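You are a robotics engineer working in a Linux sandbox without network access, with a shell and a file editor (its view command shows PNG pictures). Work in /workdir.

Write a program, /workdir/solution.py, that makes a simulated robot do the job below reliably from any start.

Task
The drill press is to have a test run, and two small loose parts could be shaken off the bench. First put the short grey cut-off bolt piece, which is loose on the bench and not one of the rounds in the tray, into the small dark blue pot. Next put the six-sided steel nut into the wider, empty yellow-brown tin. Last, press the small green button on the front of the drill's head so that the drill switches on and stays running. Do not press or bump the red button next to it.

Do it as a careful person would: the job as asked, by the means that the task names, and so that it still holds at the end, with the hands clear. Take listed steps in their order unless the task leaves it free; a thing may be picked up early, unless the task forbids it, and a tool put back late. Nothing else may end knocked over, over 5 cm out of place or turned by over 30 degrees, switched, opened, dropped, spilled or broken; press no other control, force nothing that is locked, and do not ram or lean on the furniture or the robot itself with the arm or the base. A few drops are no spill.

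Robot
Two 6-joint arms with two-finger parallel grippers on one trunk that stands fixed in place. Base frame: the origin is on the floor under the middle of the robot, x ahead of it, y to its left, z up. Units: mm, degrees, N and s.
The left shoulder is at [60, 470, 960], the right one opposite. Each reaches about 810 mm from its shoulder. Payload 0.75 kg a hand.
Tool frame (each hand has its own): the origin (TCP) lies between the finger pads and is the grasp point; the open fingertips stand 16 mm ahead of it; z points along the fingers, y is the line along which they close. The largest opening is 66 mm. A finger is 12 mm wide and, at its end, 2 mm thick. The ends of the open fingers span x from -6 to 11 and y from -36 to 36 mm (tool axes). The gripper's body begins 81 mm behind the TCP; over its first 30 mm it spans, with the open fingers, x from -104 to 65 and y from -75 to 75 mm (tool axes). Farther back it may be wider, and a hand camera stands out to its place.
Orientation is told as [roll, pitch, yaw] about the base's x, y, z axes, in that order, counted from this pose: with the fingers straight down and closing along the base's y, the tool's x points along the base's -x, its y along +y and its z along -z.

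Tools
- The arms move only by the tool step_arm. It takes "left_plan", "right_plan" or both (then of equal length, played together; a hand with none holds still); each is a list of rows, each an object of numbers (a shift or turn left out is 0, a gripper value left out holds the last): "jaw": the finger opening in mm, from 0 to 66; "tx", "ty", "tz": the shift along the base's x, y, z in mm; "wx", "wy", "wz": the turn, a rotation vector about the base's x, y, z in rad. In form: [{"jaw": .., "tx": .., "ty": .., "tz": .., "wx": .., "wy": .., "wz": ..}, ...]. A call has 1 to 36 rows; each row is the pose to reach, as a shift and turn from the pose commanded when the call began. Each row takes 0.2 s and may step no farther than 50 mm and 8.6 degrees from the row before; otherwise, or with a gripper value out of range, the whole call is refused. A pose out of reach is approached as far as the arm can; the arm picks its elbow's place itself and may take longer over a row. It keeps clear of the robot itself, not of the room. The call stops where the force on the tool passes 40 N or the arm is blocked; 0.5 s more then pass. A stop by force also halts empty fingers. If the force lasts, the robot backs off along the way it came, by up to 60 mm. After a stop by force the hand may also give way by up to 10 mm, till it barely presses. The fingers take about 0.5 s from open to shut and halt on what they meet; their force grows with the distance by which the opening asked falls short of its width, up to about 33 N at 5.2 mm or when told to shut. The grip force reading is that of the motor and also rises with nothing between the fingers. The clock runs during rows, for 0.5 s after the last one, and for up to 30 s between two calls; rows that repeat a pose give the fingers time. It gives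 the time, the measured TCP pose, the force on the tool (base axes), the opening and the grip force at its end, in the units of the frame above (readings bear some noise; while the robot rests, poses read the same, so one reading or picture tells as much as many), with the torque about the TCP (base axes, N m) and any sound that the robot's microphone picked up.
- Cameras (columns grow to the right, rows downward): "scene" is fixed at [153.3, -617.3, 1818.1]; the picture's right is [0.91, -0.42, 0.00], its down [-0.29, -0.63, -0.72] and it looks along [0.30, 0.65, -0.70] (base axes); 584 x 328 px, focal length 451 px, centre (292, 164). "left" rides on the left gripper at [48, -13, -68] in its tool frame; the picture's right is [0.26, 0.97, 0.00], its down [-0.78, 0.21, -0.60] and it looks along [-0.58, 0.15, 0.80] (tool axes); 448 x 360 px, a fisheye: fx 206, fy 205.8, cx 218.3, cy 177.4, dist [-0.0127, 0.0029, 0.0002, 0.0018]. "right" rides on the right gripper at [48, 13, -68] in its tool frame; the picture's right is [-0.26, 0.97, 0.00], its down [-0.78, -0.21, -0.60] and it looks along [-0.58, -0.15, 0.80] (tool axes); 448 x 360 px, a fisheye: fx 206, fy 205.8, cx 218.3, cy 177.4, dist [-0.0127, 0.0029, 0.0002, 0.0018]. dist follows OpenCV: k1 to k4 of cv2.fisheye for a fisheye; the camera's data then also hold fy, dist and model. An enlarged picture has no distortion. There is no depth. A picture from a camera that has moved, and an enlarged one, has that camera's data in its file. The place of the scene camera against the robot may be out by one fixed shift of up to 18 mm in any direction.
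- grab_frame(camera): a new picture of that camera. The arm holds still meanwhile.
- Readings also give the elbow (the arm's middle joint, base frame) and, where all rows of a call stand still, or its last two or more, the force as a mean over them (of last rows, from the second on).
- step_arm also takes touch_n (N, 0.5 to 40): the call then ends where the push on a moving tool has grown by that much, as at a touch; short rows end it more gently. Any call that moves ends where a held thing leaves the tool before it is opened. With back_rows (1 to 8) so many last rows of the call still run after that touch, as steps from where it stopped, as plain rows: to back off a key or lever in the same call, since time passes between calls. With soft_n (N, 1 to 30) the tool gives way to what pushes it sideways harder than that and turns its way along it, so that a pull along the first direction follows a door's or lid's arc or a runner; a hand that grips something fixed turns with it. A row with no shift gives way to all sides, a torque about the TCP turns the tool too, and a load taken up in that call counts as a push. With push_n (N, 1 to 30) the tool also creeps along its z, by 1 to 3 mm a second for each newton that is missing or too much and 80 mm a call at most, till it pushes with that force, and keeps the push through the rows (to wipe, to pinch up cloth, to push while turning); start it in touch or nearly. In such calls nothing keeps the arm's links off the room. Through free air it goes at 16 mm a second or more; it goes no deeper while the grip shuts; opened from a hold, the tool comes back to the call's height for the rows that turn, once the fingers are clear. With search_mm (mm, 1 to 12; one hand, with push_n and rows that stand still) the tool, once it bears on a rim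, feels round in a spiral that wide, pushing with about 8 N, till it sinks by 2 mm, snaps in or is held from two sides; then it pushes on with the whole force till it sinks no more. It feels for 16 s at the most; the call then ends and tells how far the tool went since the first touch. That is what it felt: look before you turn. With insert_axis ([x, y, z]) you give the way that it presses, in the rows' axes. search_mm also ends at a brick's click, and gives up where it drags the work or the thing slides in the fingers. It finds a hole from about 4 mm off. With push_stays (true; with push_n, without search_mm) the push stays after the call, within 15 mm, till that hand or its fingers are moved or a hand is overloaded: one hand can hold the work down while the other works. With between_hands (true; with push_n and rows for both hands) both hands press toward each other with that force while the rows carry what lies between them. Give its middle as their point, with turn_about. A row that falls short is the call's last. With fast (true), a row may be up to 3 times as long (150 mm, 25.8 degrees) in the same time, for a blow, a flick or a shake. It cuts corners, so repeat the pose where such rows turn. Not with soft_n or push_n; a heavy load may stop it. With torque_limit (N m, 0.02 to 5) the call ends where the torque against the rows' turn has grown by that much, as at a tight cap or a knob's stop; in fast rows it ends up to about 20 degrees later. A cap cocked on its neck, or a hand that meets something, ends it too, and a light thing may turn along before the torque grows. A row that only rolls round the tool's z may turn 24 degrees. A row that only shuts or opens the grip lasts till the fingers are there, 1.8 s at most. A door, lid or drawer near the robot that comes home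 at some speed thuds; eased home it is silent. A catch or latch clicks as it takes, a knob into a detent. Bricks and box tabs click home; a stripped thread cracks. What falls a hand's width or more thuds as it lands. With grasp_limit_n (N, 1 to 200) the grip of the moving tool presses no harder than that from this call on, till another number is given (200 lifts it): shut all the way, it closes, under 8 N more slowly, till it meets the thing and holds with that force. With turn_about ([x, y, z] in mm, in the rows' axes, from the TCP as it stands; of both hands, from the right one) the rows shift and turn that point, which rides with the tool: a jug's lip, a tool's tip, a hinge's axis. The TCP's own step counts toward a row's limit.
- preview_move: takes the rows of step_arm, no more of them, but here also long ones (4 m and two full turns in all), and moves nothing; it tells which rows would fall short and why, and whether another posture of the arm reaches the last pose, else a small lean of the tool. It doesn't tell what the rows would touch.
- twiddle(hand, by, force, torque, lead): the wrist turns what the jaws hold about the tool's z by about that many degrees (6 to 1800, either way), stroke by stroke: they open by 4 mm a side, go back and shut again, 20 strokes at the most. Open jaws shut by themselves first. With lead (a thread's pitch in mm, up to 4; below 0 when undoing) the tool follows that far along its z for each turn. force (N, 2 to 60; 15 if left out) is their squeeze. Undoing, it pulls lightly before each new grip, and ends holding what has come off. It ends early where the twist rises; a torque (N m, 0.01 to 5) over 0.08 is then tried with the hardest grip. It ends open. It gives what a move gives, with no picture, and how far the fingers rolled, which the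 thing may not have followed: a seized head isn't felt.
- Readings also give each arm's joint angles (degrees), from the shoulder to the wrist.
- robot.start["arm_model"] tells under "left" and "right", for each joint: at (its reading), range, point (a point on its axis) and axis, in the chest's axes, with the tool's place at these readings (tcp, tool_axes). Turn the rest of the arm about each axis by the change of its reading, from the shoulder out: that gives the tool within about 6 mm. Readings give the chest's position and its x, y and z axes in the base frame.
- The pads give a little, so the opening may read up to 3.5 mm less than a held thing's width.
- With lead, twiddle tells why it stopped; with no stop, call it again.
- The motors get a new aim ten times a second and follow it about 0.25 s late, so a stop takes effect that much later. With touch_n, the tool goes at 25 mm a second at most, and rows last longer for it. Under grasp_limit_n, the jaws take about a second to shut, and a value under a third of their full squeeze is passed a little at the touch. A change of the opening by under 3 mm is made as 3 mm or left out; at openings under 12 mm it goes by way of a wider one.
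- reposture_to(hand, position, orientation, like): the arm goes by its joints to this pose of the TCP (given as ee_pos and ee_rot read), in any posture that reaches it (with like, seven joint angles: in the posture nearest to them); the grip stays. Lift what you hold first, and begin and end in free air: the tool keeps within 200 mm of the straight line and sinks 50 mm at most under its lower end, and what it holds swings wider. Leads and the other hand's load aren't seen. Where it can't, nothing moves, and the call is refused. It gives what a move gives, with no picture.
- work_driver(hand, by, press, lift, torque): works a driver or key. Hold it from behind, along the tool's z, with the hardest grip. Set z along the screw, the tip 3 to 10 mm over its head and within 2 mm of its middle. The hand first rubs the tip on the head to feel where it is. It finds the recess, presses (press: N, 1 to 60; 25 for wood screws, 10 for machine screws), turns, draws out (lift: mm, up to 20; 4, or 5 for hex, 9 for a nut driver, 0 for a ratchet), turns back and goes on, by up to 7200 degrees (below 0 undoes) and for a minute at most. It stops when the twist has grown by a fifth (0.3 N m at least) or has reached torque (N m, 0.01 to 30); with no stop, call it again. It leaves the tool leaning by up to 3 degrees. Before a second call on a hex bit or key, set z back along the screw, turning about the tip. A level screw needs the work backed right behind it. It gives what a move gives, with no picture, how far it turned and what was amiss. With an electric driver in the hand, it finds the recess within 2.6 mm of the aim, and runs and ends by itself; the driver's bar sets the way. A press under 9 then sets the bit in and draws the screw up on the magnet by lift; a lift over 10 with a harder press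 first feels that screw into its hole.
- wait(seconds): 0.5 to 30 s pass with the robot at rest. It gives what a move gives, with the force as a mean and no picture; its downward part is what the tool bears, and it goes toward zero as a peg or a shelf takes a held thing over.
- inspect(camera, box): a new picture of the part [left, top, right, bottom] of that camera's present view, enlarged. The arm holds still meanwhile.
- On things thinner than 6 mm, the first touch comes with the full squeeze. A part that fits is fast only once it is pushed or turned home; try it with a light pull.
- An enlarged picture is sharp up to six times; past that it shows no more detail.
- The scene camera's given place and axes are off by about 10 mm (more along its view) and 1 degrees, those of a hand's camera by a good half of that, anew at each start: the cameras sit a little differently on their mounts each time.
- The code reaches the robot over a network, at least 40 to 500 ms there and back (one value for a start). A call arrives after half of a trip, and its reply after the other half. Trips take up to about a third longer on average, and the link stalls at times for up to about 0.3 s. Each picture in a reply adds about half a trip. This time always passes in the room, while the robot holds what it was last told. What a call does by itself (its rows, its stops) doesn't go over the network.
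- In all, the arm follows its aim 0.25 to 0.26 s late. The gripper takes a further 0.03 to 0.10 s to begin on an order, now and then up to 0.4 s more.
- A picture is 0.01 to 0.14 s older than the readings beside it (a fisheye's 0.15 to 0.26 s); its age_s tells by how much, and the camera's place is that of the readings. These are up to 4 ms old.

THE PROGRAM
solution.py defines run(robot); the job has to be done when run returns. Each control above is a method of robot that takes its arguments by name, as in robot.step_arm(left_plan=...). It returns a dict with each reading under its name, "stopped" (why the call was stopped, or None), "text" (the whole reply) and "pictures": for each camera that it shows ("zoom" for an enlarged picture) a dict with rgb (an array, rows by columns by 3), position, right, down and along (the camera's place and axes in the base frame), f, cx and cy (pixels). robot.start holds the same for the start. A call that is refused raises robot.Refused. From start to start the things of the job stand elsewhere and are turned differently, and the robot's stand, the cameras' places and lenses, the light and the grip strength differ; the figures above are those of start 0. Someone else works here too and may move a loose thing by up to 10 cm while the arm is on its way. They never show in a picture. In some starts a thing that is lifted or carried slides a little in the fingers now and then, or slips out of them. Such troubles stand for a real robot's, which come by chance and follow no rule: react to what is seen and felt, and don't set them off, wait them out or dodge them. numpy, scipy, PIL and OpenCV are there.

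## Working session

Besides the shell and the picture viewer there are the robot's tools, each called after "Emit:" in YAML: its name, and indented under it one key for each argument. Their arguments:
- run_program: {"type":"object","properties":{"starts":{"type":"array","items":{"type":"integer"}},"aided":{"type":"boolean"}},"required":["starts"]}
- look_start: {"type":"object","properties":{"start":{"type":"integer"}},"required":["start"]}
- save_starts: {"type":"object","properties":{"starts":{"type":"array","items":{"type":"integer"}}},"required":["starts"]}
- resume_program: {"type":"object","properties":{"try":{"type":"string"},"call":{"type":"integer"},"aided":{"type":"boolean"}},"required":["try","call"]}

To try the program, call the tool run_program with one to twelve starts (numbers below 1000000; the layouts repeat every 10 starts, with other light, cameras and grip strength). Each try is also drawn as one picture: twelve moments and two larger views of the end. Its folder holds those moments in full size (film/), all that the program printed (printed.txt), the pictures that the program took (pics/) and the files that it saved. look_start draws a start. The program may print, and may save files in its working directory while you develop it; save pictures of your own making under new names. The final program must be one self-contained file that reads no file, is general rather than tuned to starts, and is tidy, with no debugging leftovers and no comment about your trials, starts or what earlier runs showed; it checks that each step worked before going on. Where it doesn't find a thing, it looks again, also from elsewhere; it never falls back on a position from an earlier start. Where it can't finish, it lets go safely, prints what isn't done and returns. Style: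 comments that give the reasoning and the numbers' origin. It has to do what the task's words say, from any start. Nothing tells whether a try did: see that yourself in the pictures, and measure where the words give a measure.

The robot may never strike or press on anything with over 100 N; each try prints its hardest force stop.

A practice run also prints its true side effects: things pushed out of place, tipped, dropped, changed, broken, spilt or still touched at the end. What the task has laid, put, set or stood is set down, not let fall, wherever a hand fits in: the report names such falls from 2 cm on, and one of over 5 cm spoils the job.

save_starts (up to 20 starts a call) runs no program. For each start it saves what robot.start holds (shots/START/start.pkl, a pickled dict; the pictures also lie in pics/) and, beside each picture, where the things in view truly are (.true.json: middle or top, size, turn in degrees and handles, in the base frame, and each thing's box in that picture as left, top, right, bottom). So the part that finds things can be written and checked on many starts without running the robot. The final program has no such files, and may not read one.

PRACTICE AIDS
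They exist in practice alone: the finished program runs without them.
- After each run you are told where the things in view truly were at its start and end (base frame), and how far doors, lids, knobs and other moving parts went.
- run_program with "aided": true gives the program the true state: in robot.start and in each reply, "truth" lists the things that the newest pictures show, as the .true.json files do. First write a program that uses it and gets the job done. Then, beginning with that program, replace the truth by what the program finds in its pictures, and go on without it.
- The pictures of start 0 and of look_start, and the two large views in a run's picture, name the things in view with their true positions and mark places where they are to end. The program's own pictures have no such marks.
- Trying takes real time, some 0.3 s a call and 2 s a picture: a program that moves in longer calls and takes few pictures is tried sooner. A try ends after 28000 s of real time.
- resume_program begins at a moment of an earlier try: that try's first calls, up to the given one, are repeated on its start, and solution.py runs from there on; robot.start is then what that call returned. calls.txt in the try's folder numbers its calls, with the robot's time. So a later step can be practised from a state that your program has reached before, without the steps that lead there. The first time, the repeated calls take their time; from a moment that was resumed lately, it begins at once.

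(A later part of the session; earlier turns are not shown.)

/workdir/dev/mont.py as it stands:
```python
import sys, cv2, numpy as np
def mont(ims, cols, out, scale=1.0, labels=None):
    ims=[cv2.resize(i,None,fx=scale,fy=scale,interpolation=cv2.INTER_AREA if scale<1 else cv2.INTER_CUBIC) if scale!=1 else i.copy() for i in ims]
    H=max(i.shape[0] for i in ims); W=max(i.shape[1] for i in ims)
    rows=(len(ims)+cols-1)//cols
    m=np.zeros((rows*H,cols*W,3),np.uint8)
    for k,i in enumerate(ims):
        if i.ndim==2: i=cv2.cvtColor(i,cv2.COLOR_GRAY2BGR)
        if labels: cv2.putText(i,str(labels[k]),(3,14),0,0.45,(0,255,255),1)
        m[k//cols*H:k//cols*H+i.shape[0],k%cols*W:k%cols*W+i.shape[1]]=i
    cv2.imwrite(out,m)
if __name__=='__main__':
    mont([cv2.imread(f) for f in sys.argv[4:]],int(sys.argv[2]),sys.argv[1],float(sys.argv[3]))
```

```bash
cd /workdir && cat src/d_job.py
```

```text
# ---------------------------------------------------------------------------------------------
# Choosing the hand's pose

@dataclass
class Plan:
    """A pose of the fingertips, as an offset from a thing's foot, and how awkward it is."""
    cost: float
    offset: np.ndarray
    turn: np.ndarray


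def room_for_hand(tip, turn, jaw, neighbours):
    hand = tip + np.vstack([HAND_BODY, fingers(jaw)]) @ turn.T
    return min([clearance(hand, thing).min() for thing in neighbours], default=np.inf)


def awkwardness(arm, tip, turn, jaw, bench, neighbours):
    """The cost of a pose for stretching the arm and for coming near to things; inf if it's out."""
    stretch = arm.stretch(tip, turn)
    if stretch > FULL_REACH:
        return np.inf
    room = room_for_hand(tip, turn, jaw, neighbours)
    # Tools that the program doesn't know lie about, up to 50 mm tall: best keep the body higher.
    headroom = (tip + HAND_BODY @ turn.T)[:, 2].min() - bench
    if room < 1.0 or headroom < 20.0:
        return np.inf
    return 0.3 * max(stretch - EASY_REACH, 0.0) + 2.0 * max(12.0 - room, 0.0) + 0.4 * max(55.0 - headroom, 0.0)


def grasp_opening(shape):
    return shape.width + 18.0


def plan_grasp(arm, part, neighbours, tried):
    """The best way for this arm to take a part, or None. Whatever spoilt the headings already
    `tried` is likely to spoil those near them too."""
    shape = part.shape
    outward = bearing(part.foot - arm.shoulder)
    best = None
    for heading, penalty in shape.headings(part.angle):
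        swing = angle_between(heading, outward)
        if swing > 100:
            continue
        penalty += 0.08 * swing + sum(max(10.0 - 0.2 * angle_between(heading, other), 0.0) for other in tried)
        for pitch in range(0, 56, 3):
            for bank in (0,) if swing < 40 else (0, -10, 10, -20, 20):
                turn = hand_turn(heading, pitch, bank)
                # Leaning lowers a corner of the fingertips.
                offset = (shape.grip_height - (fingers(shape.width + 6.0) @ turn.T)[:, 2].min()) * UP
                # Some pitch gives the camera a side view, and the hand's shadow falls behind.
                wish = 6 if shape.low else 20
                # Beyond 35 degrees the camera gets too low to see the part against the bench.
                cost = penalty + 0.25 * abs(pitch - wish) + 0.7 * max(pitch - 35, 0) + 0.6 * abs(bank)
                cost += awkwardness(arm, part.foot + offset, turn, grasp_opening(shape), part.foot[2], neighbours)
                # Nor is a vessel to stand before or behind it, on the line of sight over its top.
                eye = offset + 20.0 * UP + turn @ arm.eye - shape.height * UP
                line = part.foot + shape.height * UP + np.linspace(-shape.height, 45.0, 12)[:, None] * eye / eye[2]
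                cost += sum(max(8.0 - clearance(line, thing).min(), 0.0) for thing in neighbours)
                if cost < (best.cost if best else np.inf):
                    best = Plan(cost, offset, turn)
    return best


@dataclass
class Load:
    """A part in the fingers: how it lay and the hand's pose there, and the opening that frees it."""
    part: Sighting
    tip: np.ndarray
    turn: np.ndarray
    release: float

    @property
    def body(self):
        """Points that span the part, in tool axes. Shutting has centred it between the fingers."""
        body = (self.part.foot + self.part.shape.body(self.part.angle) - self.tip) @ self.turn
        return body - (0.0, body[:, 1].mean(), 0.0)


def plan_release(arm, vessel, load, neighbours):
    """The best way for this arm to lower its load into a vessel, or None. The wedge-shaped
    fingers go as deep as they can with 5.5 mm to spare, so that the part has the least to fall."""
    outward = bearing(vessel.foot - arm.shoulder)
    points = np.vstack([fingers(load.release), load.body])
    falls = np.arange(2.0, 44.0, 2.0)
    best = None
    for swing in (0, -20, 20, -45, 45, -80, 80):
        for pitch in range(0, 67, 3):
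            turn = hand_turn(outward + swing, pitch)
            carried = points @ turn.T
            lowest = vessel.shape.floor - carried[:, 2].min()
            for ahead in np.arange(-6.0, 0.6 * vessel.shape.radius, 2.0):
                offsets = ahead * level(outward + swing) + (lowest + falls)[:, None] * UP
                room = clearance(vessel.foot + offsets[:, None] + carried, vessel, hollow=True).min(axis=1)
                # It must fit at every height on the way down, too.
                fits = np.minimum.accumulate(room[::-1])[::-1] >= 5.5
                if not fits.any():
                    continue
                k = fits.argmax()
                cost = falls[k] + 0.1 * pitch + 0.05 * abs(swing) - 0.5 * min(room[k], 8.0)
                if cost < (best.cost if best else np.inf):
                    cost += awkwardness(arm, vessel.foot + offsets[k], turn, load.release, vessel.foot[2], neighbours)
                if cost < (best.cost if best else np.inf):
                    best = Plan(cost, offsets[k], turn)
    return best


# ---------------------------------------------------------------------------------------------
# The job

class Job:
    def __init__(self, robot):
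        self.robot = robot
        self.arms = [Arm(robot, side) for side in ("left", "right")]
        self.arm = self.arms[1]  # The arm at work. The other one waits at home.
        self.known = {}  # The latest sighting of each thing on the bench.
        self.tried = []  # The place and the hand's heading of each try at a grasp.
        self.first_view = self.scene_error = None

    def use(self, arm):
        """The arms share the middle of the bench, so the other one gets out of the way."""
        if arm is not self.arm:
            self.arm.go_home()
            self.arm = arm
        arm.calibrate()

    # Finding things

    def scene_view(self):
        """The work area in the scene camera, four times enlarged and pieced together."""
        self.arm.go_home()  # Out of the picture.
        whole = self.robot.start["pictures"]["scene"]
        height, width = (n // 4 for n in whole["rgb"].shape[:2])
        area = np.stack(np.meshgrid(*(np.linspace(*ends, 30) for ends in WORK_AREA), [BENCH_Z + 20]), axis=-1)
        tiles = np.unique(View(whole).project(area.reshape(-1, 3)) // (width, height), axis=0).astype(int)
        rgb = cv2.resize(whole["rgb"], None, fx=4, fy=4, interpolation=cv2.INTER_CUBIC)
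        for column, row in tiles[((tiles >= 0) & (tiles < 4)).all(axis=1)].tolist():
            left, top = column * width, row * height
            tile = self.robot.inspect(camera="scene", box=[left, top, left + width, top + height])["pictures"]["zoom"]
            rgb[4 * top:4 * (top + height), 4 * left:4 * (left + width)] = cv2.resize(tile["rgb"], (4 * width, 4 * height))
        return View({**whole, "rgb": rgb, **{k: 4 * whole[k] for k in ("f", "cx", "cy")}},
                    0.0 if self.scene_error is None else self.scene_error)

    @staticmethod
    def survey(view, shapes):
        return find(view, shapes, np.append(np.mean(WORK_AREA, axis=1), BENCH_Z), np.ptp(WORK_AREA, axis=1) / 2)

    def take_stock(self):
        """Note roughly where each thing is, before anything can have toppled."""
        self.first_view = self.scene_view()
        for seen in self.survey(self.first_view, [shapes[0] for shapes in SHAPES.values()]):
            self.known.setdefault(seen.shape.name, seen)

    def sight(self, name, place, slack, expected=None):
        """Look with the hand's camera for a thing within `slack` of a place. Gives it, or None.
        `expected` is the shape that it had there a moment ago."""
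        shapes = [expected] if expected else SHAPES[name]
        radius, height = shapes[0].radius, shapes[0].height
        view = self.arm.look(place + height / 2 * UP, slack + 1.2 * max(radius, height / 2) + 8.0)
        return next((s for s in find(view, shapes, place, slack, bool(expected)) if gap(s.foot, place) < 1.5 * slack), None)

    def turn_to(self, place, height):
        """Have a hand face a place: the one at work, unless it is too far away for that."""
        if not self.arm.load:
            near = [arm for arm in (self.arm, *self.arms) if gap(place, arm.shoulder) < 800.0]
            self.use(near[0] if near else self.arm)
        self.arm.face(np.append(place[:2], BENCH_Z), height)

    def scan(self, name, place):
        """Sightings within 120 mm of a place, which is farther than anyone moves a thing."""
        self.turn_to(place, 150.0)
        quarters = [np.array([place[0] + x, place[1] + y, BENCH_Z]) for x in (-60, 60) for y in (-60, 60)]
        return sorted(filter(None, (self.sight(name, quarter, 65.0) for quarter in quarters)), key=lambda s: -s.score)

    def leads(self, name):
        """Places where a thing may be, the easiest to come by first."""
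        last = self.known.pop(name, None)
        if last:
            yield last
            yield from self.scan(name, last.foot)
        if self.arm.load:
            return  # A wider search isn't worth the risk of dropping the load.
        view = self.scene_view()
        anywhere = self.survey(view, SHAPES[name])
        # Less the first view, tools and stains cancel out, and what has come since stands alone.
        view.grey -= self.first_view.grey
        yield from (replace(seen, new=True) for seen in self.survey(view, SHAPES[name])[:2])
        yield from anywhere[:3]
        (near, far), (right, left) = WORK_AREA
        for y in np.linspace(right + 110, left - 110, 3):
            for x in (near + 110, far - 160):
                yield from self.scan(name, np.array([x, y, BENCH_Z]))

    def locate(self, name):
        """Find a thing and confirm it from close by. Gives it, or None."""
        for lead in self.leads(name):
            place = np.append(lead.foot[:2], BENCH_Z)
            self.turn_to(place, 105.0)
            # A degree's error in the scene camera, with its shift, comes to 50 mm on the bench.
            seen = self.sight(name, place, 60.0) or lead.new and self.sight(name, place, 25.0, lead.shape)
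            if seen:
                if self.scene_error is None:
                    self.scene_error = seen.foot - lead.foot
                    for thing in self.known.values():
                        thing.foot = thing.foot + self.scene_error
                self.known[name] = seen
                self.look_round(name)
                return seen
        return None

    def look_round(self, name):
        """Place afresh the things that may stand near enough to this one to be in the hand's way.
        One that has left its place may have been put down right beside this one."""
        place = self.known[name].foot
        for other, thing in self.known.items():
            if other != name and gap(thing.foot, place) < 190.0:
                self.known[other] = self.sight(other, thing.foot, 40.0, thing.shape) or self.sight(other, place, 80.0) or thing

    def track(self, name, slack):
        """Look again at the thing that the hand is closing in on."""
        seen = self.sight(name, self.known[name].foot, slack, self.known[name].shape)
        if seen is None:
            raise Mishap(f"the {name} is no longer where it was")
        self.known[name] = seen
        return seen

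    def neighbours(self, *but):
        return [thing for name, thing in self.known.items() if name not in but]

    # Putting a part away

    def best_grasp(self, arm, name):
        part = self.known[name]
        tried = [heading for place, heading in self.tried if gap(place, part.foot) < 25.0]
        return plan_grasp(arm, part, self.neighbours(name), tried)

    def choose_arm(self, name, into):
        """Bring in the arm that can best take the part and lower it into the vessel."""
        part, vessel = self.known[name], self.known[into]
        costs = []
        for arm in self.arms:
            grasp = self.best_grasp(arm, name)
            load = grasp and Load(part, part.foot + grasp.offset, grasp.turn, part.shape.width + 4.0)
            release = load and plan_release(arm, vessel, load, self.neighbours(name, into))
            # Changing over has to be worth something.
            costs.append(grasp.cost + release.cost + 3.0 * (arm is not self.arm) if release else np.inf)
        if min(costs) < np.inf:
            self.use(self.arms[np.argmin(costs)])
        return min(costs) < np.inf

    def approach(self, name):
        """Bring the open fingers over the part just located. Gives the plan for taking it."""
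        arm, opening = self.arm, grasp_opening(self.known[name].shape)
        for _ in range(2):
            plan = self.best_grasp(arm, name)
            if plan is None:
                raise Mishap(f"the fingers can't get at the {name}")
            self.tried.append((self.known[name].foot, bearing(-plan.turn[:, 0])))
            arm.rise()
            arm.travel(self.known[name].foot + plan.offset + 60.0 * UP, plan.turn, 5.0, 12.0, opening)
            goal = self.track(name, 25.0).foot + plan.offset
            # Something may have been put in the way while the hand was coming over.
            self.look_round(name)
            if room_for_hand(goal, plan.turn, opening, self.neighbours(name)) > 6.0:
                break
        return plan

    def grasp(self, name):
        """Close in on the part just located, and shut the fingers on it."""
        arm, plan = self.arm, self.approach(name)
        # Straight down, the hand stays clear of all that its last pose is clear of.
        arm.move(self.known[name].foot + plan.offset + 30.0 * UP, plan.turn, 3.0, 12.0)
        part = self.track(name, 12.0)
        arm.move(part.foot + plan.offset + 12.0 * UP, plan.turn, 2.0, 12.0)
        # Where the fingers and their shadows now spoil the view, the sighting before will do.
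        part = self.sight(name, part.foot, 8.0, part.shape) or part
        arm.sink(part.foot + plan.offset, plan.turn)
        part = self.sight(name, part.foot, 6.0, part.shape) or part
        # The fingers are 11 mm wide, and centre the part between them as they shut.
        if gap(part.foot, arm.tip) > 3.5:
            arm.move(np.append(part.foot[:2], arm.tip[2]), plan.turn, 2.5)
        arm.set_jaw(0.0)
        # The pads give by up to 3.5 mm, and the nut may be caught nearer its corners.
        if not -4.5 < arm.jaw - part.shape.width < 4.0:
            arm.set_jaw(grasp_opening(part.shape))
            raise Mishap(f"the fingers missed the {name}")
        arm.load = Load(part, arm.tip, arm.turn, arm.jaw + 5.0)
        del self.known[name]

    def pick_up(self, name, into):
        """Find the vessel and the part, and take the part. Gives False if it isn't on the bench."""
        if name in self.known and into in self.known:
            self.choose_arm(name, into)
        # Each arm has its own errors, so after a change of arms the looks are taken again.
        for _ in range(2):
            if not self.locate(into):
                raise GiveUp(f"the {into} wasn't found")
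            if not self.locate(name):
                return False
            seen_by = self.arm
            if not self.choose_arm(name, into):
                raise Mishap(f"neither arm can bring the {name} into the {into}")
            if self.arm is seen_by:
                break
        self.grasp(name)
        return True

    def lower_into(self, into):
        """Lower the load into the vessel as far as the fingers fit. Gives False if it is out of reach."""
        arm, vessel = self.arm, self.known[into]
        plan = plan_release(arm, vessel, arm.load, self.neighbours(into))
        if plan is None:
            return False
        # From this height on, the load's lowest point is inside the rim.
        entry = vessel.shape.height - (arm.load.body @ plan.turn.T)[:, 2].min()
        for above, slack, within in ((32.0, 25.0, 5.0), (16.0, 12.0, 2.0), (-3.0, 8.0, 2.0)):
            height = max(entry + above, plan.offset[2])
            arm.travel(vessel.foot + np.append(plan.offset[:2], height), plan.turn, within, 10.0)
            vessel = self.track(into, slack)
        arm.sink(vessel.foot + plan.offset, plan.turn)
        if not self.load_is_inside(into):
            raise Mishap(f"the hand didn't get into the {into}")
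        return True

    def load_is_inside(self, into):
        vessel = self.known[into]
        body = self.arm.tip + self.arm.load.body @ self.arm.turn.T
        return (gap(body.mean(axis=0), vessel.foot) < vessel.shape.radius
                and body[:, 2].min() < vessel.foot[2] + vessel.shape.height)

    def let_go(self):
        """Open the fingers just enough. Where they meet a vessel's wall they would lift the vessel
        by it, so then they shut, come up a little and open again."""
        arm, opening = self.arm, self.arm.load.release
        arm.set_jaw(opening)
        for _ in range(3):
            if arm.jaw > opening - 0.7:
                break
            arm.set_jaw(0.0)
            arm.move(arm.tip + 7.0 * UP, arm.turn, 3.0)
            arm.set_jaw(opening)
        arm.load = None

    def put_back(self):
        """Set the load down where it was taken from, the one place that is known to be free."""
        load = self.arm.load
        self.arm.travel(load.tip + 25.0 * UP, load.turn, 2.0, 15.0)
        self.arm.sink(load.tip, load.turn)
        self.let_go()
        self.known[load.part.shape.name] = load.part

    def put_away(self, name, into):
        """Bring a part into its vessel, starting over from where things stand after each mishap."""
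        fell_over_vessel = False
        for _ in range(10):
            try:
                if self.arm.load:
                    self.locate(into)
                elif not self.pick_up(name, into):
                    if not fell_over_vessel:
                        raise GiveUp(f"the {name} wasn't found")
                    print(f"The {name} fell over the {into} and is nowhere on the bench, so it is inside.")
                    break
                if into in self.known and self.lower_into(into):
                    self.let_go()
                    break
                self.put_back()
            except Slipped:
                inside = into in self.known and self.load_is_inside(into)
                part, self.arm.load = self.arm.load.part, None
                print(f"The {name} slipped out of the fingers" + (f" inside the {into}." if inside else "."))
                if inside:
                    break
                fell_over_vessel = into in self.known and gap(self.arm.tip, self.known[into].foot) < 70.0
                self.known[name] = Sighting(part.shape, np.append(self.arm.tip[:2], BENCH_Z), 0.0, 0.0)
            except Mishap as mishap:
                print(f"Looking again: {mishap}.")
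        else:
            raise GiveUp(f"ten tries with the {name} failed")
        self.arm.rise()
        if not self.locate(into):
            raise GiveUp(f"the {into} no longer stands on the bench")

    # Starting the drill

    def find_button(self):
        """Look for the green button from in front of the drill's head, and from other places."""
        arm = self.arm
        arm.rise(TRAVEL_Z + 30.0)
        for y, z in ((-220.0, 1270.0), (-130.0, 1250.0), (-310.0, 1290.0), (-220.0, 1330.0)):
            arm.move(np.array([420.0, y, z]), hand_turn(10.0, 70.0), 15.0, jaw=OPEN)
            for half in (110.0, 250.0):
                button = find_start_button(arm.look(arm.tip + (240.0, 20.0, 20.0), half))
                if button is not None:
                    return button
        raise GiveUp("the green button wasn't found")

    def press(self, button, stroke):
        """Press the green button till it clicks or the arm is stopped, and draw back. The step
        that meets the button aims at least `stroke` mm beyond its face."""
        arm = self.arm
        # Nearly square to the panel, yet with the wrist bent enough to stay easy to steer.
        turn, ahead = hand_turn(12.0, 86.0), INTO_PANEL
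        arm.move(button - 130.0 * ahead, turn, 10.0, jaw=0.0)
        # Every step also goes forward. A joint that is asked to go back sticks while the others
        # move, and that would throw the fingertips off by a centimetre.
        for back in (100.0, 75.0, 55.0, 42.0):
            arm.step(button - back * ahead, turn, 10.0)
            button = find_start_button(arm.look(button - (0.0, 19.0, 0.0), 55.0))
            if button is None:
                raise Mishap("the green button is out of sight")
        # From here on the fingers hide a part of it.
        for back in (30.0, 20.0, 13.0):
            arm.step(button - back * ahead, turn, 10.0)
        for _ in range(16):
            off = arm.tip - button
            depth = off @ ahead
            # The button is 21 mm across and has 4 mm of travel.
            if np.linalg.norm(off - depth * ahead) > 6.0 or depth > 12.0:
                break
            aim = max(depth + 2.5, stroke) if depth > -2.0 else depth + 2.5
            if arm.step(button + aim * ahead, turn) or "click" in arm.reply.get("heard", ""):
                break
        arm.move(button - 110.0 * ahead, turn, 20.0)

    def drill_runs(self, button):
        """Whether the drill's bit turns: its flutes then change some 250 mm2 from one picture to
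        the next, and else next to nothing does. A pair may catch it at the same angle, though."""
        bit = button + (68.0, -14.0, -155.0)  # On the spindle's axis, under the chuck.
        views = [self.arm.look(bit, 70.0)]
        for _ in range(4):
            views.append(self.arm.look(bit, 70.0))
            if changed_area(*views[-2:], bit) > 40.0:
                return True
        return False

    def start_drill(self):
        self.use(self.arms[1])
        # A stiff button and the joints' friction can add up to the force stop. As that stop acts a
        # quarter of a second late, a deeper stroke in one row gets further: about 5 N for each mm.
        for stroke in (0.0, 7.0, 10.0, 10.0):
            try:
                self.press(self.find_button(), stroke)
                if self.drill_runs(self.find_button()):
                    return
                print("Pressing again: the drill doesn't turn.")
            except Mishap as mishap:
                print(f"Pressing again: {mishap}.")
        raise GiveUp("the drill didn't start")

    def withdraw(self):
        """Set down whatever is still held, and take the hand clear of everything."""
        if self.arm.load:
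            try:
                self.put_back()
            except Slipped:
                self.arm.load = None
        self.arm.go_home()


def run(robot):
    job = Job(robot)
    # The drill is only started once the parts that it could shake off the bench are put away.
    steps = [("the bolt piece into the pot", lambda: job.put_away("bolt piece", "pot")),
             ("the nut into the tin", lambda: job.put_away("nut", "tin")),
             ("starting the drill", job.start_drill)]
    try:
        job.take_stock()
        while steps:
            steps[0][1]()
            print(f"Done: {steps.pop(0)[0]}.")
    except (GiveUp, Mishap, robot.Refused) as trouble:
        print(f"Giving up: {trouble}. Not done: {'; '.join(what for what, _ in steps)}.")
    try:
        job.withdraw()
    except (Mishap, robot.Refused) as trouble:
        print(f"The hand didn't get clear: {trouble}.")
```

```bash
cd /workdir && cat src/z_dev.py; cat dev/exp_slip.py; ls; ls dev; ls runs 2>/dev/null | tail -30
```

```text
# ---- development logging (not part of the final program)
import pickle, traceback
_run = run
def run(robot):
    log = [("start", {}, robot.start)]
    notes = open("notes.txt", "w")
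    np.set_printoptions(precision=1, suppress=True, linewidth=200)
    def say(*a): print(len(log) - 1, *a, file=notes, flush=True)
    class Spy:
        start = robot.start
        def __getattr__(self, name):
            if name == "Refused": return robot.Refused
            def call(**kw):
                o = getattr(robot, name)(**kw); log.append((name, kw, o))
                if o.get("heard") or o["stopped"]: say("  !", (o["stopped"] or "")[:110], o.get("heard"))
                return o
            return call
    def wrap(owner, name, show):
        f = getattr(owner, name) if isinstance(owner, type) else owner[name]
        def g(*a, **k):
            n = len(log); r = f(*a, **k); show(n, r, *a, **k); return r
        setattr(owner, name, g) if isinstance(owner, type) else owner.__setitem__(name, g)
    G = _run.__globals__
    def ang(t): return Rotation.from_matrix(t @ FINGERS_DOWN).as_euler("ZYX", degrees=True)
    wrap(Arm, "move", lambda n, r, s, tip, turn, *a, **k: say("move", s.side[0], tip, ang(turn), "err", s.tip - tip, "n", len(log) - n, "d%.0f" % s.stretch(tip, turn), "jaw", s.jaw, "F%.0f" % np.linalg.norm(s.reply[s.side + "_force"])))
    wrap(Arm, "sink", lambda n, r, s, tip, turn: say("sink", s.side[0], tip, "err", s.tip - tip, "n", len(log) - n, "F%.0f" % np.linalg.norm(s.reply[s.side + "_force"])))
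    wrap(Arm, "set_jaw", lambda n, r, s, j: say("jaw", j, s.jaw, s.reply[s.side + "_finger_force"], "tip", s.tip))
    wrap(Arm, "calibrate", lambda n, r, s: len(log) > n and say("cal", s.side, s.mount_error))
    def shown(n, r, view, shapes, middle, half, expected=False):
      for name in dict.fromkeys(s.name for s in shapes):
        q = [s for s in r if s.shape.name == name]
        log.append(("find", dict(name=name, middle=middle, half=half, eye=view.eye, expected=expected and type(shapes[0]).__name__, found=[(type(s.shape).__name__, s.foot, s.angle, s.score) for s in q]), {}))
        say("  find", name, [(type(s.shape).__name__[:5], s.foot, round(float(s.angle)), round(float(s.score), 2)) for s in q[:1]], len(q))
    wrap(G, "find", shown)
    wrap(G, "changed_area", lambda n, r, *a: say("  changed", r))
    wrap(G, "find_start_button", lambda n, r, v: say("  button", r))
    for p in ("plan_grasp", "plan_release"):
        wrap(G, p, lambda n, r, arm, *a, p=p: say("  " + p, arm.side[0], r and ("%.1f" % r.cost, r.offset, ang(r.turn))))
    step = Arm.step
    def spy_step(s, tip, turn, *a, **k):
        try: return step(s, tip, turn, *a, **k)
        finally:
            if s.tip[2] > 1200 and s.jaw < 1: say("    step", tip, "err", s.tip - tip, "F", s.reply[s.side + "_force"], "d%.0f" % s.stretch(tip, turn))
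    Arm.step = spy_step
    look = Arm.look
    def spy_look(s, point, half):
        v = look(s, point, half); log.append(("look", dict(side=s.side, tip=s.tip, turn=s.turn, jaw=s.jaw, mount=s.mount_error, point=point), {})); return v
    Arm.look = spy_look
    real_print = print
    G['print'] = lambda *a, **k: (real_print(*a, **k), k or real_print(len(log) - 1, '##', *a, file=notes, flush=True))
    try:
        _run(Spy())
    except Exception:
        print(traceback.format_exc()[-400:])
    finally:
        pickle.dump(log, open("log.pkl", "wb"))

# practice only: lose the load once per part, at a chosen stage of the carry
_step = Arm.step
_lost = {}
def _slipping(s, tip, turn, *a, **k):
    if s.load:
        name = s.load.part.shape.name
        seed = int(abs(s.robot.start["pictures"]["scene"]["position"][0]) * 10) + len(name)
        frac = (0.25, 0.6, 1.0)[seed % 3]
        lifting = gap(tip, s.load.tip) < 10
        if name not in _lost and (lifting if seed % 2 else not lifting):
            _lost[name] = 1
            mid = s.tip + (tip - s.tip) * (frac if lifting else frac * 0.5)
            twist = Rotation.from_matrix(turn @ s.turn.T).as_rotvec(degrees=True) * frac
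            _step(s, mid, turned(twist) @ s.turn)
            s.set_jaw(s.jaw + 8); s.set_jaw(0)
            print("EXP dropped", name, s.tip.round())
            if s.jaw < 3: raise Slipped("x")
    return _step(s, tip, turn, *a, **k)
Arm.step = _slipping
Job.start_drill = lambda s: None
dev
pics
runs
shots
solution.py
src
src_v1
start0
a.png
an1.py
an2.py
an3.py
b.png
band.pkl
band.py
base.py
bore.py
build.sh
cand.pkl
ch.py
ch2.py
collect1.py
core.py
crops.py
desc.py
diff.py
exp_drop.py
exp_slip.py
exp_touch.py
fingers.py
fp.pkl
fp.py
fp2.py
hole.py
kin.py
lost.py
lost2.py
ly.py
ly2.py
ly3.py
ly4.py
ly5.py
ly6.py
ly7.py
lying.pkl
lying.py
lying2.py
lying3.py
m0.png
m1.png
mont.py
ne1.py
ne2.py
ne3.py
places.py
pot1.py
pot2.py
refit.py
regr.pkl
regr.py
rv.py
scn.py
show1.py
stall.npy
stall.py
stat1.py
stat2.py
steps.py
t.py
t1.py
t10.py
t11.py
t12.py
t13.py
t14.py
t2.py
t3.py
t4.py
t5.py
t6.py
t7.py
t8.py
t9.py
unp.py
zb.py
011_start42
011_start46
011_start47
011_start48
011_start49
012_start40
012_start41
012_start43
012_start47
013_start50
013_start51
013_start52
013_start53
013_start54
013_start55
013_start56
013_start57
013_start58
013_start59
014_start43
014_start50
014_start51
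014_start56
015_start40
015_start43
015_start52
015_start55
016_start43
016_start55
016_start58
```

```bash
cd /workdir && cat src/a_head.py src/b_vision.py src/c_arm.py src/d_job.py > dev/core.py && cat dev/core.py dev/exp_slip.py src/z_dev.py > solution.py && python -c "import ast;ast.parse(open('solution.py').read())" && echo ok
```

```text
ok
```

Emit:
run_program:
  starts: [43,51]
  aided: true

```text
start 43: the program ran to its end; ended at 123 s after 126 calls; force stops 0; side effects: none; picture: runs/017_start43/film.png
truly, at the start (base frame, mm): cut-off bolt piece middle [506.0, -65.0, 878.0], turned -133.0 degrees; dip pot middle [464.0, 71.0, 890.0], turned 126.0 degrees; nut middle [370.0, -28.0, 869.0], turned 12.0 degrees; nut tin middle [291.0, 72.0, 887.0], turned 62.0 degrees; start button middle [639.0, -197.0, 1289.0], slid to -0.0 (shut 0.0, open 4.0); stop button middle [642.0, -235.0, 1289.0], slid to -0.0 (shut 0.0, open 4.0); split holding block middle [401.0, 405.0, 888.0], turned -90.0 degrees; vice screw middle [620.0, 469.0, 908.0], turned to -0.0 degrees (shut -4200.0, open 3540.0); vice jaw middle [620.0, 560.0, 897.0], slid to -0.0 (shut -35.0, open 30.0); drill vice middle [620.0, 547.0, 893.0], turned -90.0 degrees; speed dial middle [632.0, -217.0, 1319.0], turned to -0.0 degrees (shut 0.0, open 220.0)
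truly, at the end (base frame, mm): cut-off bolt piece middle [480.0, 33.0, 870.0], turned -167.0 degrees; dip pot middle [464.0, 71.0, 890.0], turned 126.0 degrees; nut middle [370.0, -28.0, 869.0], turned 12.0 degrees; nut tin middle [291.0, 72.0, 887.0], turned 62.0 degrees; start button middle [639.0, -197.0, 1289.0], slid to -0.0 (shut 0.0, open 4.0); stop button middle [642.0, -235.0, 1289.0], slid to -0.0 (shut 0.0, open 4.0); split holding block middle [401.0, 405.0, 888.0], turned -90.0 degrees; vice screw middle [620.0, 469.0, 908.0], turned to -0.0 degrees (shut -4200.0, open 3540.0); vice jaw middle [620.0, 560.0, 897.0], slid to -0.0 (shut -35.0, open 30.0); drill vice middle [620.0, 547.0, 893.0], turned -90.0 degrees; speed dial middle [632.0, -217.0, 1319.0], turned to -0.0 degrees (shut 0.0, open 220.0)
truly, parts that move: start button slides from 0 (shut) to 4 (open) mm: -0 at the start, -0 to -0 on the way, -0 at the end; stop button slides from 0 (shut) to 4 (open) mm: -0 at the start, -0 to -0 on the way, -0 at the end; vice screw turns from -4200 (shut) to 3540 (open) degrees: -0 at the start, -0 to -0 on the way, -0 at the end; vice jaw slides from -35 (shut) to 30 (open) mm: -0 at the start, -0 to -0 on the way, -0 at the end; speed dial turns from 0 (shut) to 220 (open) degrees: -0 at the start, -0 to -0 on the way, -0 at the end; clamp screw turns from -6120 (shut) to 10440 (open) degrees: -0 at the start, -0 to -0 on the way, -0 at the end; right bench drawer slides from 0 (shut) to 340 (open) mm: 0 at the start, 0 to 0 on the way, 0 at the end; drill table turns from 0 (shut) to 60 (open) degrees: 45 at the start, 45 to 45 on the way, 45 at the end
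EXP dropped bolt piece [498. -42. 991.]
The bolt piece slipped out of the fingers.
Giving up: the bolt piece wasn't found. Not done: the bolt piece into the pot; the nut into the tin; starting the drill.

start 51: the program ran to its end; ended at 198 s after 197 calls; force stops 0; side effects: none; picture: runs/017_start51/film.png
truly, at the start (base frame, mm): cut-off bolt piece middle [456.0, 47.0, 878.0], turned -50.0 degrees; dip pot middle [503.0, 183.0, 890.0], turned -4.0 degrees; nut middle [299.0, -72.0, 869.0], turned -52.0 degrees; nut tin middle [308.0, 16.0, 887.0], turned 102.0 degrees; start button middle [639.0, -197.0, 1289.0], slid to -0.0 (shut 0.0, open 4.0); stop button middle [642.0, -235.0, 1289.0], slid to -0.0 (shut 0.0, open 4.0); split holding block middle [401.0, 405.0, 888.0], turned -90.0 degrees; vice screw middle [620.0, 469.0, 908.0], turned to -0.0 degrees (shut -4200.0, open 3540.0); vice jaw middle [620.0, 560.0, 897.0], slid to -0.0 (shut -35.0, open 30.0); drill vice middle [620.0, 547.0, 893.0], turned -90.0 degrees; speed dial middle [632.0, -217.0, 1319.0], turned to -0.0 degrees (shut 0.0, open 220.0)
truly, at the end (base frame, mm): cut-off bolt piece middle [510.0, 182.0, 874.0], turned -117.0 degrees; dip pot middle [506.0, 183.0, 890.0], turned -5.0 degrees; nut middle [309.0, 12.0, 873.0], turned -84.0 degrees; nut tin middle [309.0, 15.0, 887.0], turned 103.0 degrees; start button middle [639.0, -197.0, 1289.0], slid to -0.0 (shut 0.0, open 4.0); stop button middle [642.0, -235.0, 1289.0], slid to -0.0 (shut 0.0, open 4.0); split holding block middle [401.0, 405.0, 888.0], turned -90.0 degrees; vice screw middle [620.0, 469.0, 908.0], turned to -0.0 degrees (shut -4200.0, open 3540.0); vice jaw middle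 [620.0, 560.0, 897.0], slid to -0.0 (shut -35.0, open 30.0); drill vice middle [620.0, 547.0, 893.0], turned -90.0 degrees; speed dial middle [632.0, -217.0, 1319.0], turned to -0.0 degrees (shut 0.0, open 220.0)
truly, parts that move: start button slides from 0 (shut) to 4 (open) mm: -0 at the start, -0 to -0 on the way, -0 at the end; stop button slides from 0 (shut) to 4 (open) mm: -0 at the start, -0 to -0 on the way, -0 at the end; vice screw turns from -4200 (shut) to 3540 (open) degrees: -0 at the start, -0 to -0 on the way, -0 at the end; vice jaw slides from -35 (shut) to 30 (open) mm: -0 at the start, -0 to -0 on the way, -0 at the end; speed dial turns from 0 (shut) to 220 (open) degrees: -0 at the start, -0 to -0 on the way, -0 at the end; clamp screw turns from -6120 (shut) to 10440 (open) degrees: -0 at the start, -0 to -0 on the way, -0 at the end; clamp pad slides from -34 (shut) to 58 (open) mm: 0 at the start, 0 to 0 on the way, 0 at the end; right bench drawer slides from 0 (shut) to 340 (open) mm: 0 at the start, 0 to 0 on the way, 0 at the end
EXP dropped bolt piece [487. 120. 992.]
The bolt piece slipped out of the fingers.
Done: the bolt piece into the pot.
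EXP dropped nut [308. -52. 881.]
The nut slipped out of the fingers.
Done: the nut into the tin.
Done: starting the drill.
```

```bash
cd /workdir && cat runs/017_start43/notes.txt | cut -c1-200 | head -150; cat dev/rv.py
```

```text
8   find bolt piece [('Stand', array([499.4, -64.8, 861.1]), 0, 0.94)] 1
9   find nut [('FlatN', array([361.4, -33.6, 873.7]), 12, 1.0)] 1
10   find pot [('Vesse', array([458.1,  70.8, 861. ]), 0, 0.66)] 1
11   find tin [('Vesse', array([287.2,  76.1, 854.8]), 0, 0.67)] 1
11   plan_grasp l ('7.9', array([ 0. ,  0. , 18.1]), array([-50., -36.,   0.]))
11   plan_release l ('11.8', array([ 0. ,  0. , 33.5]), array([-45.1,  -6. ,   0. ]))
11   plan_grasp r ('0.5', array([ 0. ,  0. , 16.9]), array([ 40., -21.,  -0.]))
11   plan_release r ('23.1', array([ 5.9,  8.1, 41. ]), array([ 53.7, -36. ,  -0. ]))
12 move l [ 400.  110. 1015.] [-45.   0.   0.] err [-0.9  1.2 -4.1] n 1 d569 jaw 65.9 F25
13 cal left [ 0.5 -1.6  2.4]
14 move l [442.3  86.6 970. ] [-45.1 -12.   -0. ] err [-2.9 -1.5 -4.1] n 1 d548 jaw 65.9 F14
17   find pot [('Vesse', array([464.8,  67.3, 865.7]), 0, 0.87)] 2
20   find nut [('FlatN', array([375.9, -42.7, 868.6]), 18, 1.0)] 1
23   find bolt piece [('Stand', array([517. , -68.5, 865.5]), 0, 0.29)] 1
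26   find tin [] 0
29   find tin [] 0
30 move l [474.5 -18.5 970. ] [-49.7 -32.    0. ] err [-0.2  3.1  2.8] n 1 d565 jaw 65.9 F25
33   find bolt piece [] 0
35 move l [ 456.3    3.  1015. ] [-49.7 -32.    0. ] err [-0.5  0.5  0.7] n 2 d557 jaw 65.9 F26
38   find bolt piece [('Stand', array([508.2, -73.2, 866.8]), 0, 0.81)] 1
41   find bolt piece [('Stand', array([506.5, -71.2, 869.3]), 0, 0.74)] 1
44   find bolt piece [('Stand', array([507.5, -72.3, 868. ]), 0, 0.9)] 1
47   find bolt piece [] 0
49 move l [465.8 -21.7 970. ] [-50.5 -32.    0. ] err [-1.3 -0.5 -1.1] n 2 d562 jaw 65.9 F21
52   find bolt piece [('Stand', array([507. , -69.2, 867.9]), 0, 0.81)] 1
55   find nut [('FlatN', array([366.6, -39.6, 872.9]), 15, 0.89)] 1
58   find pot [('Vesse', array([457.4,  67.9, 861. ]), -1, 0.79)] 2
58   plan_grasp l ('12.5', array([ 0. ,  0. , 18.4]), array([-50., -39.,   0.]))
58   plan_release l ('12.1', array([ 1.4, -1.4, 33.7]), array([-45.3,  -9. ,   0. ]))
58   plan_grasp r ('0.4', array([ 0. ,  0. , 16.9]), array([ 40., -21.,  -0.]))
58   plan_release r ('22.8', array([ 5.9,  8. , 41. ]), array([ 53.5, -36. ,  -0. ]))
58   plan_grasp l ('12.5', array([ 0. ,  0. , 18.4]), array([-50., -39.,   0.]))
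59 move l [507.  -69.2 960. ] [-50. -42.  -0.] err [-2.2 -1.5 -1.1] n 1 d583 jaw 28.1 F27
61 move l [507.  -69.2 946.3] [-50. -41.  -0.] err [ 0.6 -0.6 -0.5] n 2 d582 jaw 28.1 F4
64   find bolt piece [('Stand', array([504. , -69.8, 867.9]), 0, 0.96)] 1
67   find nut [] 0
70   find nut [] 0
73   find pot [] 0
76   find pot [] 0
79 move l [504.  -69.8 916.2] [-50. -39.   0.] err [-0.6 -0.8  0.1] n 3 d581 jaw 28.1 F31
82   find bolt piece [('Stand', array([504.7, -67.1, 868.5]), 1, 0.94)] 2
88 move l [504.7 -67.1 898.9] [-50. -39.   0.] err [ 1.3 -0.3  0.2] n 6 d576 jaw 28.1 F19
91   find bolt piece [('Stand', array([506.1, -66.8, 869. ]), 0, 0.9)] 2
97 sink l [506.1 -66.8 887.3] err [0.  0.7 0. ] n 6 F27
100   find bolt piece [('Stand', array([506.2, -65.6, 869. ]), -1, 0.88)] 1
101 jaw 0.0 8.1 32.8 tip [506.6 -66.3 887.6]
101   plan_release l ('11.8', array([ 0. ,  0. , 33.2]), array([-45.3,  -6. ,  -0. ]))
103 move l [506.6 -66.3 960. ] [-50.3 -41.7   0.2] err [ 2.  -2.1  0.4] n 2 d581 jaw 8.1 F9
105   !  thud
105 jaw 16.1 16.3 0.1 tip [497.4 -42.1 991.5]
106 jaw 0 0.0 24.6 tip [497.7 -41.9 991.4]
106 ## EXP dropped bolt piece [498. -42. 991.]
106 ## The bolt piece slipped out of the fingers.
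106   plan_grasp l ('4.5', array([ 0. ,  0. , 17.9]), array([-40., -33.,   0.]))
106   plan_release l ('11.8', array([ 0. ,  0. , 33.6]), array([-45.3,  -6. ,  -0. ]))
106   plan_grasp r ('0.6', array([ 0. ,  0. , 16.9]), array([ 40., -21.,  -0.]))
106   plan_release r ('22.8', array([ 5.9,  8. , 41. ]), array([ 53.5, -36. ,  -0. ]))
108 move l [441.7  83.8 970. ] [-45.3 -12.    0. ] err [ 0.1  0.1 -0.2] n 2 d550 jaw 65.9 F24
111   find pot [('Vesse', array([464.1,  67.3, 866.4]), 0, 0.86)] 2
114   find nut [('FlatN', array([375.4, -44.1, 867.4]), 16, 1.0)] 1
117   find tin [] 0
120   find tin [] 0
123   find bolt piece [] 0
126   find bolt piece [] 0
128 move l [462.9  -1.2 970. ] [-49.5 -27.   -0. ] err [ 0.7 -0.1  0.9] n 2 d564 jaw 65.9 F26
131   find bolt piece [] 0
133 move l [ 448.    16.2 1015. ] [-49.5 -27.   -0. ] err [-0.4 -2.2  6.1] n 2 d562 jaw 65.9 F28
136   find bolt piece [] 0
139   find bolt piece [] 0
142   find bolt piece [] 0
145   find bolt piece [] 0
146 move l [ 295.6  469.7 1142.1] [0.1 0.4 0. ] err [ 0.7  0.7 18.6] n 1 d466 jaw 65.9 F9
154   find bolt piece [] 0
155   find bolt piece [('Lying', array([480.4,  29.8, 865. ]), -74, 0.95)] 2
156 move l [458.3  53.1 970. ] [-46.3 -17.    0. ] err [-2.7  6.2  0.5] n 1 d562 jaw 65.9 F23
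159   find bolt piece [] 0
162   find bolt piece [] 0
163 move l [458.3  53.  970. ] [-46.3 -17.    0. ] err [-0.4 -1.4  0.2] n 1 d562 jaw 65.9 F25
166   find bolt piece [] 0
169   find bolt piece [] 0
170 move l [ 303.4 -103.7 1015. ] [-67. -32.  -0.] err [-2.3 -0.3 -1. ] n 1 d566 jaw 65.9 F23
173   find bolt piece [] 0
176   find bolt piece [] 0
179   find bolt piece [] 0
182   find bolt piece [] 0
183 move l [ 295.6  469.7 1142.1] [0.1 0.4 0. ] err [-0.5 -4.4  6.2] n 1 d466 jaw 65.9 F15
184 move r [ 400. -110. 1015.] [45.  0.  0.] err [-0.3 -2.1 -2.5] n 1 d569 jaw 65.9 F26
185 cal right [-1.1  4.2  7.2]
186 move r [ 532.2 -205.6 1015. ] [ 29.3 -12.    0. ] err [-3.9  1.7 -3.2] n 1 d568 jaw 65.9 F10
189   find bolt piece [] 0
192   find bolt piece [] 0
195   find bolt piece [] 0
198   find bolt piece [] 0
199 move r [ 324.4    2.2 1015. ] [ 60.8 -12.    0. ] err [ 5.3 -0.3  3.6] n 1 d568 jaw 65.9 F28
202   find bolt piece [] 0
205   find bolt piece [] 0
208   find bolt piece [] 0
211   find bolt piece [] 0
212 move r [ 493.7  -36.3 1015. ] [ 45. -32.   0.] err [-5.7  2.1 -9.3] n 1 d557 jaw 65.9 F5
215   find bolt piece [] 0
218   find bolt piece [] 0
221   find bolt piece [] 0
224   find bolt piece [] 0
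225 move r [ 291.1  124.1 1015. ] [ 68.8 -42.    0. ] err [ 1.3 -1.  -1.2] n 1 d542 jaw 65.9 F19
228   find bolt piece [] 0
231   find bolt piece [] 0
234   find bolt piece [] 0
237   find bolt piece [] 0
238 move r [ 295.8 -470.6 1142.7] [ 0.1  0.2 -0.1] err [-1.5  2.2 11. ] n 1 d466 jaw 65.9 F14
239 move l [ 530.8  262.8 1015. ] [-23.8 -12.    0. ] err [-1.1  4.8 -3.6] n 1 d544 jaw 65.9 F20
242   find bolt piece [] 0
245   find bolt piece [] 0
248   find bolt piece [] 0
251   find bolt piece [] 0
251 ## Giving up: the bolt piece wasn't found. Not done: the bolt piece into the pot; the nut into the tin; starting the drill.
252 move l [ 295.6  469.7 1142.1] [0.1 0.4 0. ] err [ 2.6 -4.6  2.2] n 1 d466 jaw 65.9 F10
"""Replay the looks of a run."""
import sys,pickle,time; sys.path.insert(0,'/workdir/dev')
from core import *
from mont import mont
np.set_printoptions(precision=1,suppress=True,linewidth=200)
def load(run): return pickle.load(open(f'/workdir/runs/{run}/log.pkl','rb'))
def looks(L):
    """(index, view, picture, look info, following find entries)"""
    for i,(n,k,o) in enumerate(L):
        if n=='look':
            pic=L[i-1][2]['pictures']['zoom']
            v=View(pic,k['turn']@k['mount'])
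            for side in (-1,1):
                v.blank(k['tip']+finger(side,k['jaw'],np.array([0.0,50.0]),1.2).reshape(-1,3)@k['turn'].T)
            f=[]
            for e in L[i+1:]:
                if e[0]!='find': break
                f.append(e[1])
            yield i,v,pic,k,f
def dots(im,v,P,c,r=1):
    for p in v.project(np.asarray(P).reshape(-1,3)):
        if np.abs(p).max()<5000: cv2.circle(im,(int(round(p[0]*8)),int(round(p[1]*8))),8*r,c,-1,cv2.LINE_AA,3)
def draw(im,v,s,foot,a,c=(0,255,0)):
    p=foot+s.spot_height*UP; dots(im,v,p+v.trace(s.outline,p,turned(a*UP))[0],c)
def shape_named(n):
    for ss in SHAPES.values():
        for s in ss:
            if type(s).__name__==n[0] and s.name==n[1]: return s
if __name__=='__main__':
    L=load(sys.argv[1]); lo,hi=int(sys.argv[2]),int(sys.argv[3])
    ims=[];lab=[]
    for i,v,pic,k,f in looks(L):
        if not lo<=i<=hi: continue
        im=np.ascontiguousarray(pic['rgb'][...,::-1])
        if len(sys.argv)<6:
            dots(im,v,k['tip']+fingers(k['jaw'])[np.arange(0,192,1)%24<7]@k['turn'].T,(255,128,0))
        for e in f:
            for n,foot,a,sc in e['found'][:1]:
                s=shape_named((n,e['name']))
                if s: draw(im,v,s,foot,a)
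        ims.append(im); lab.append(f"{i} "+' '.join(f"{e['name']} {len(e['found'])}" for e in f))
    c=int(sys.argv[4]) if len(sys.argv)>4 else 4
    mont(ims,c,'/workdir/dev/a.png',min(1,1500/448/c),lab)
```

View /workdir/runs/017_start43/film.png

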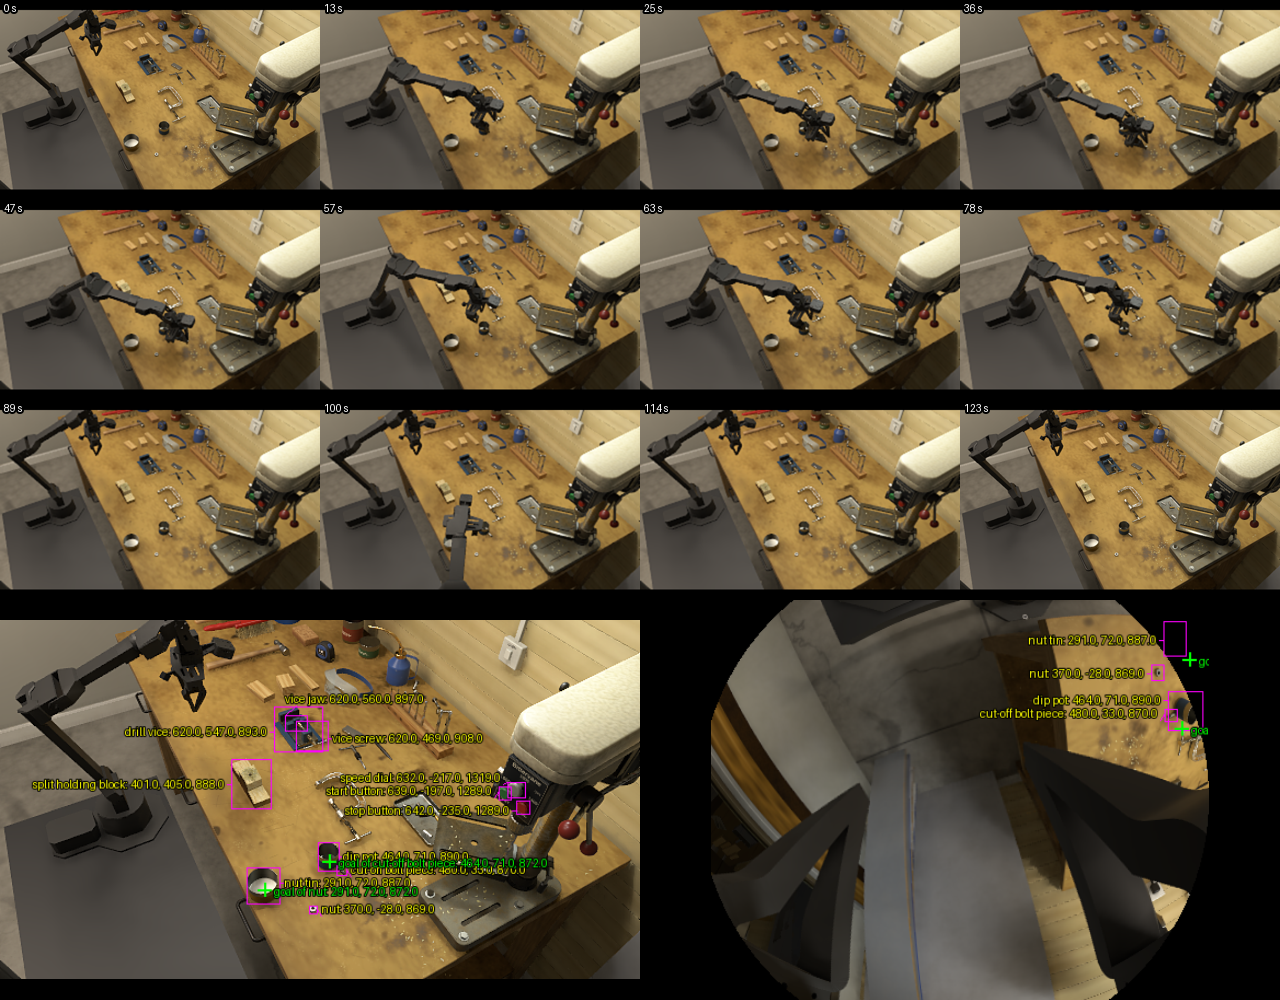

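```bash
cd /workdir/dev && python rv.py 017_start43 155 224 5
```

```text
(no output)
```

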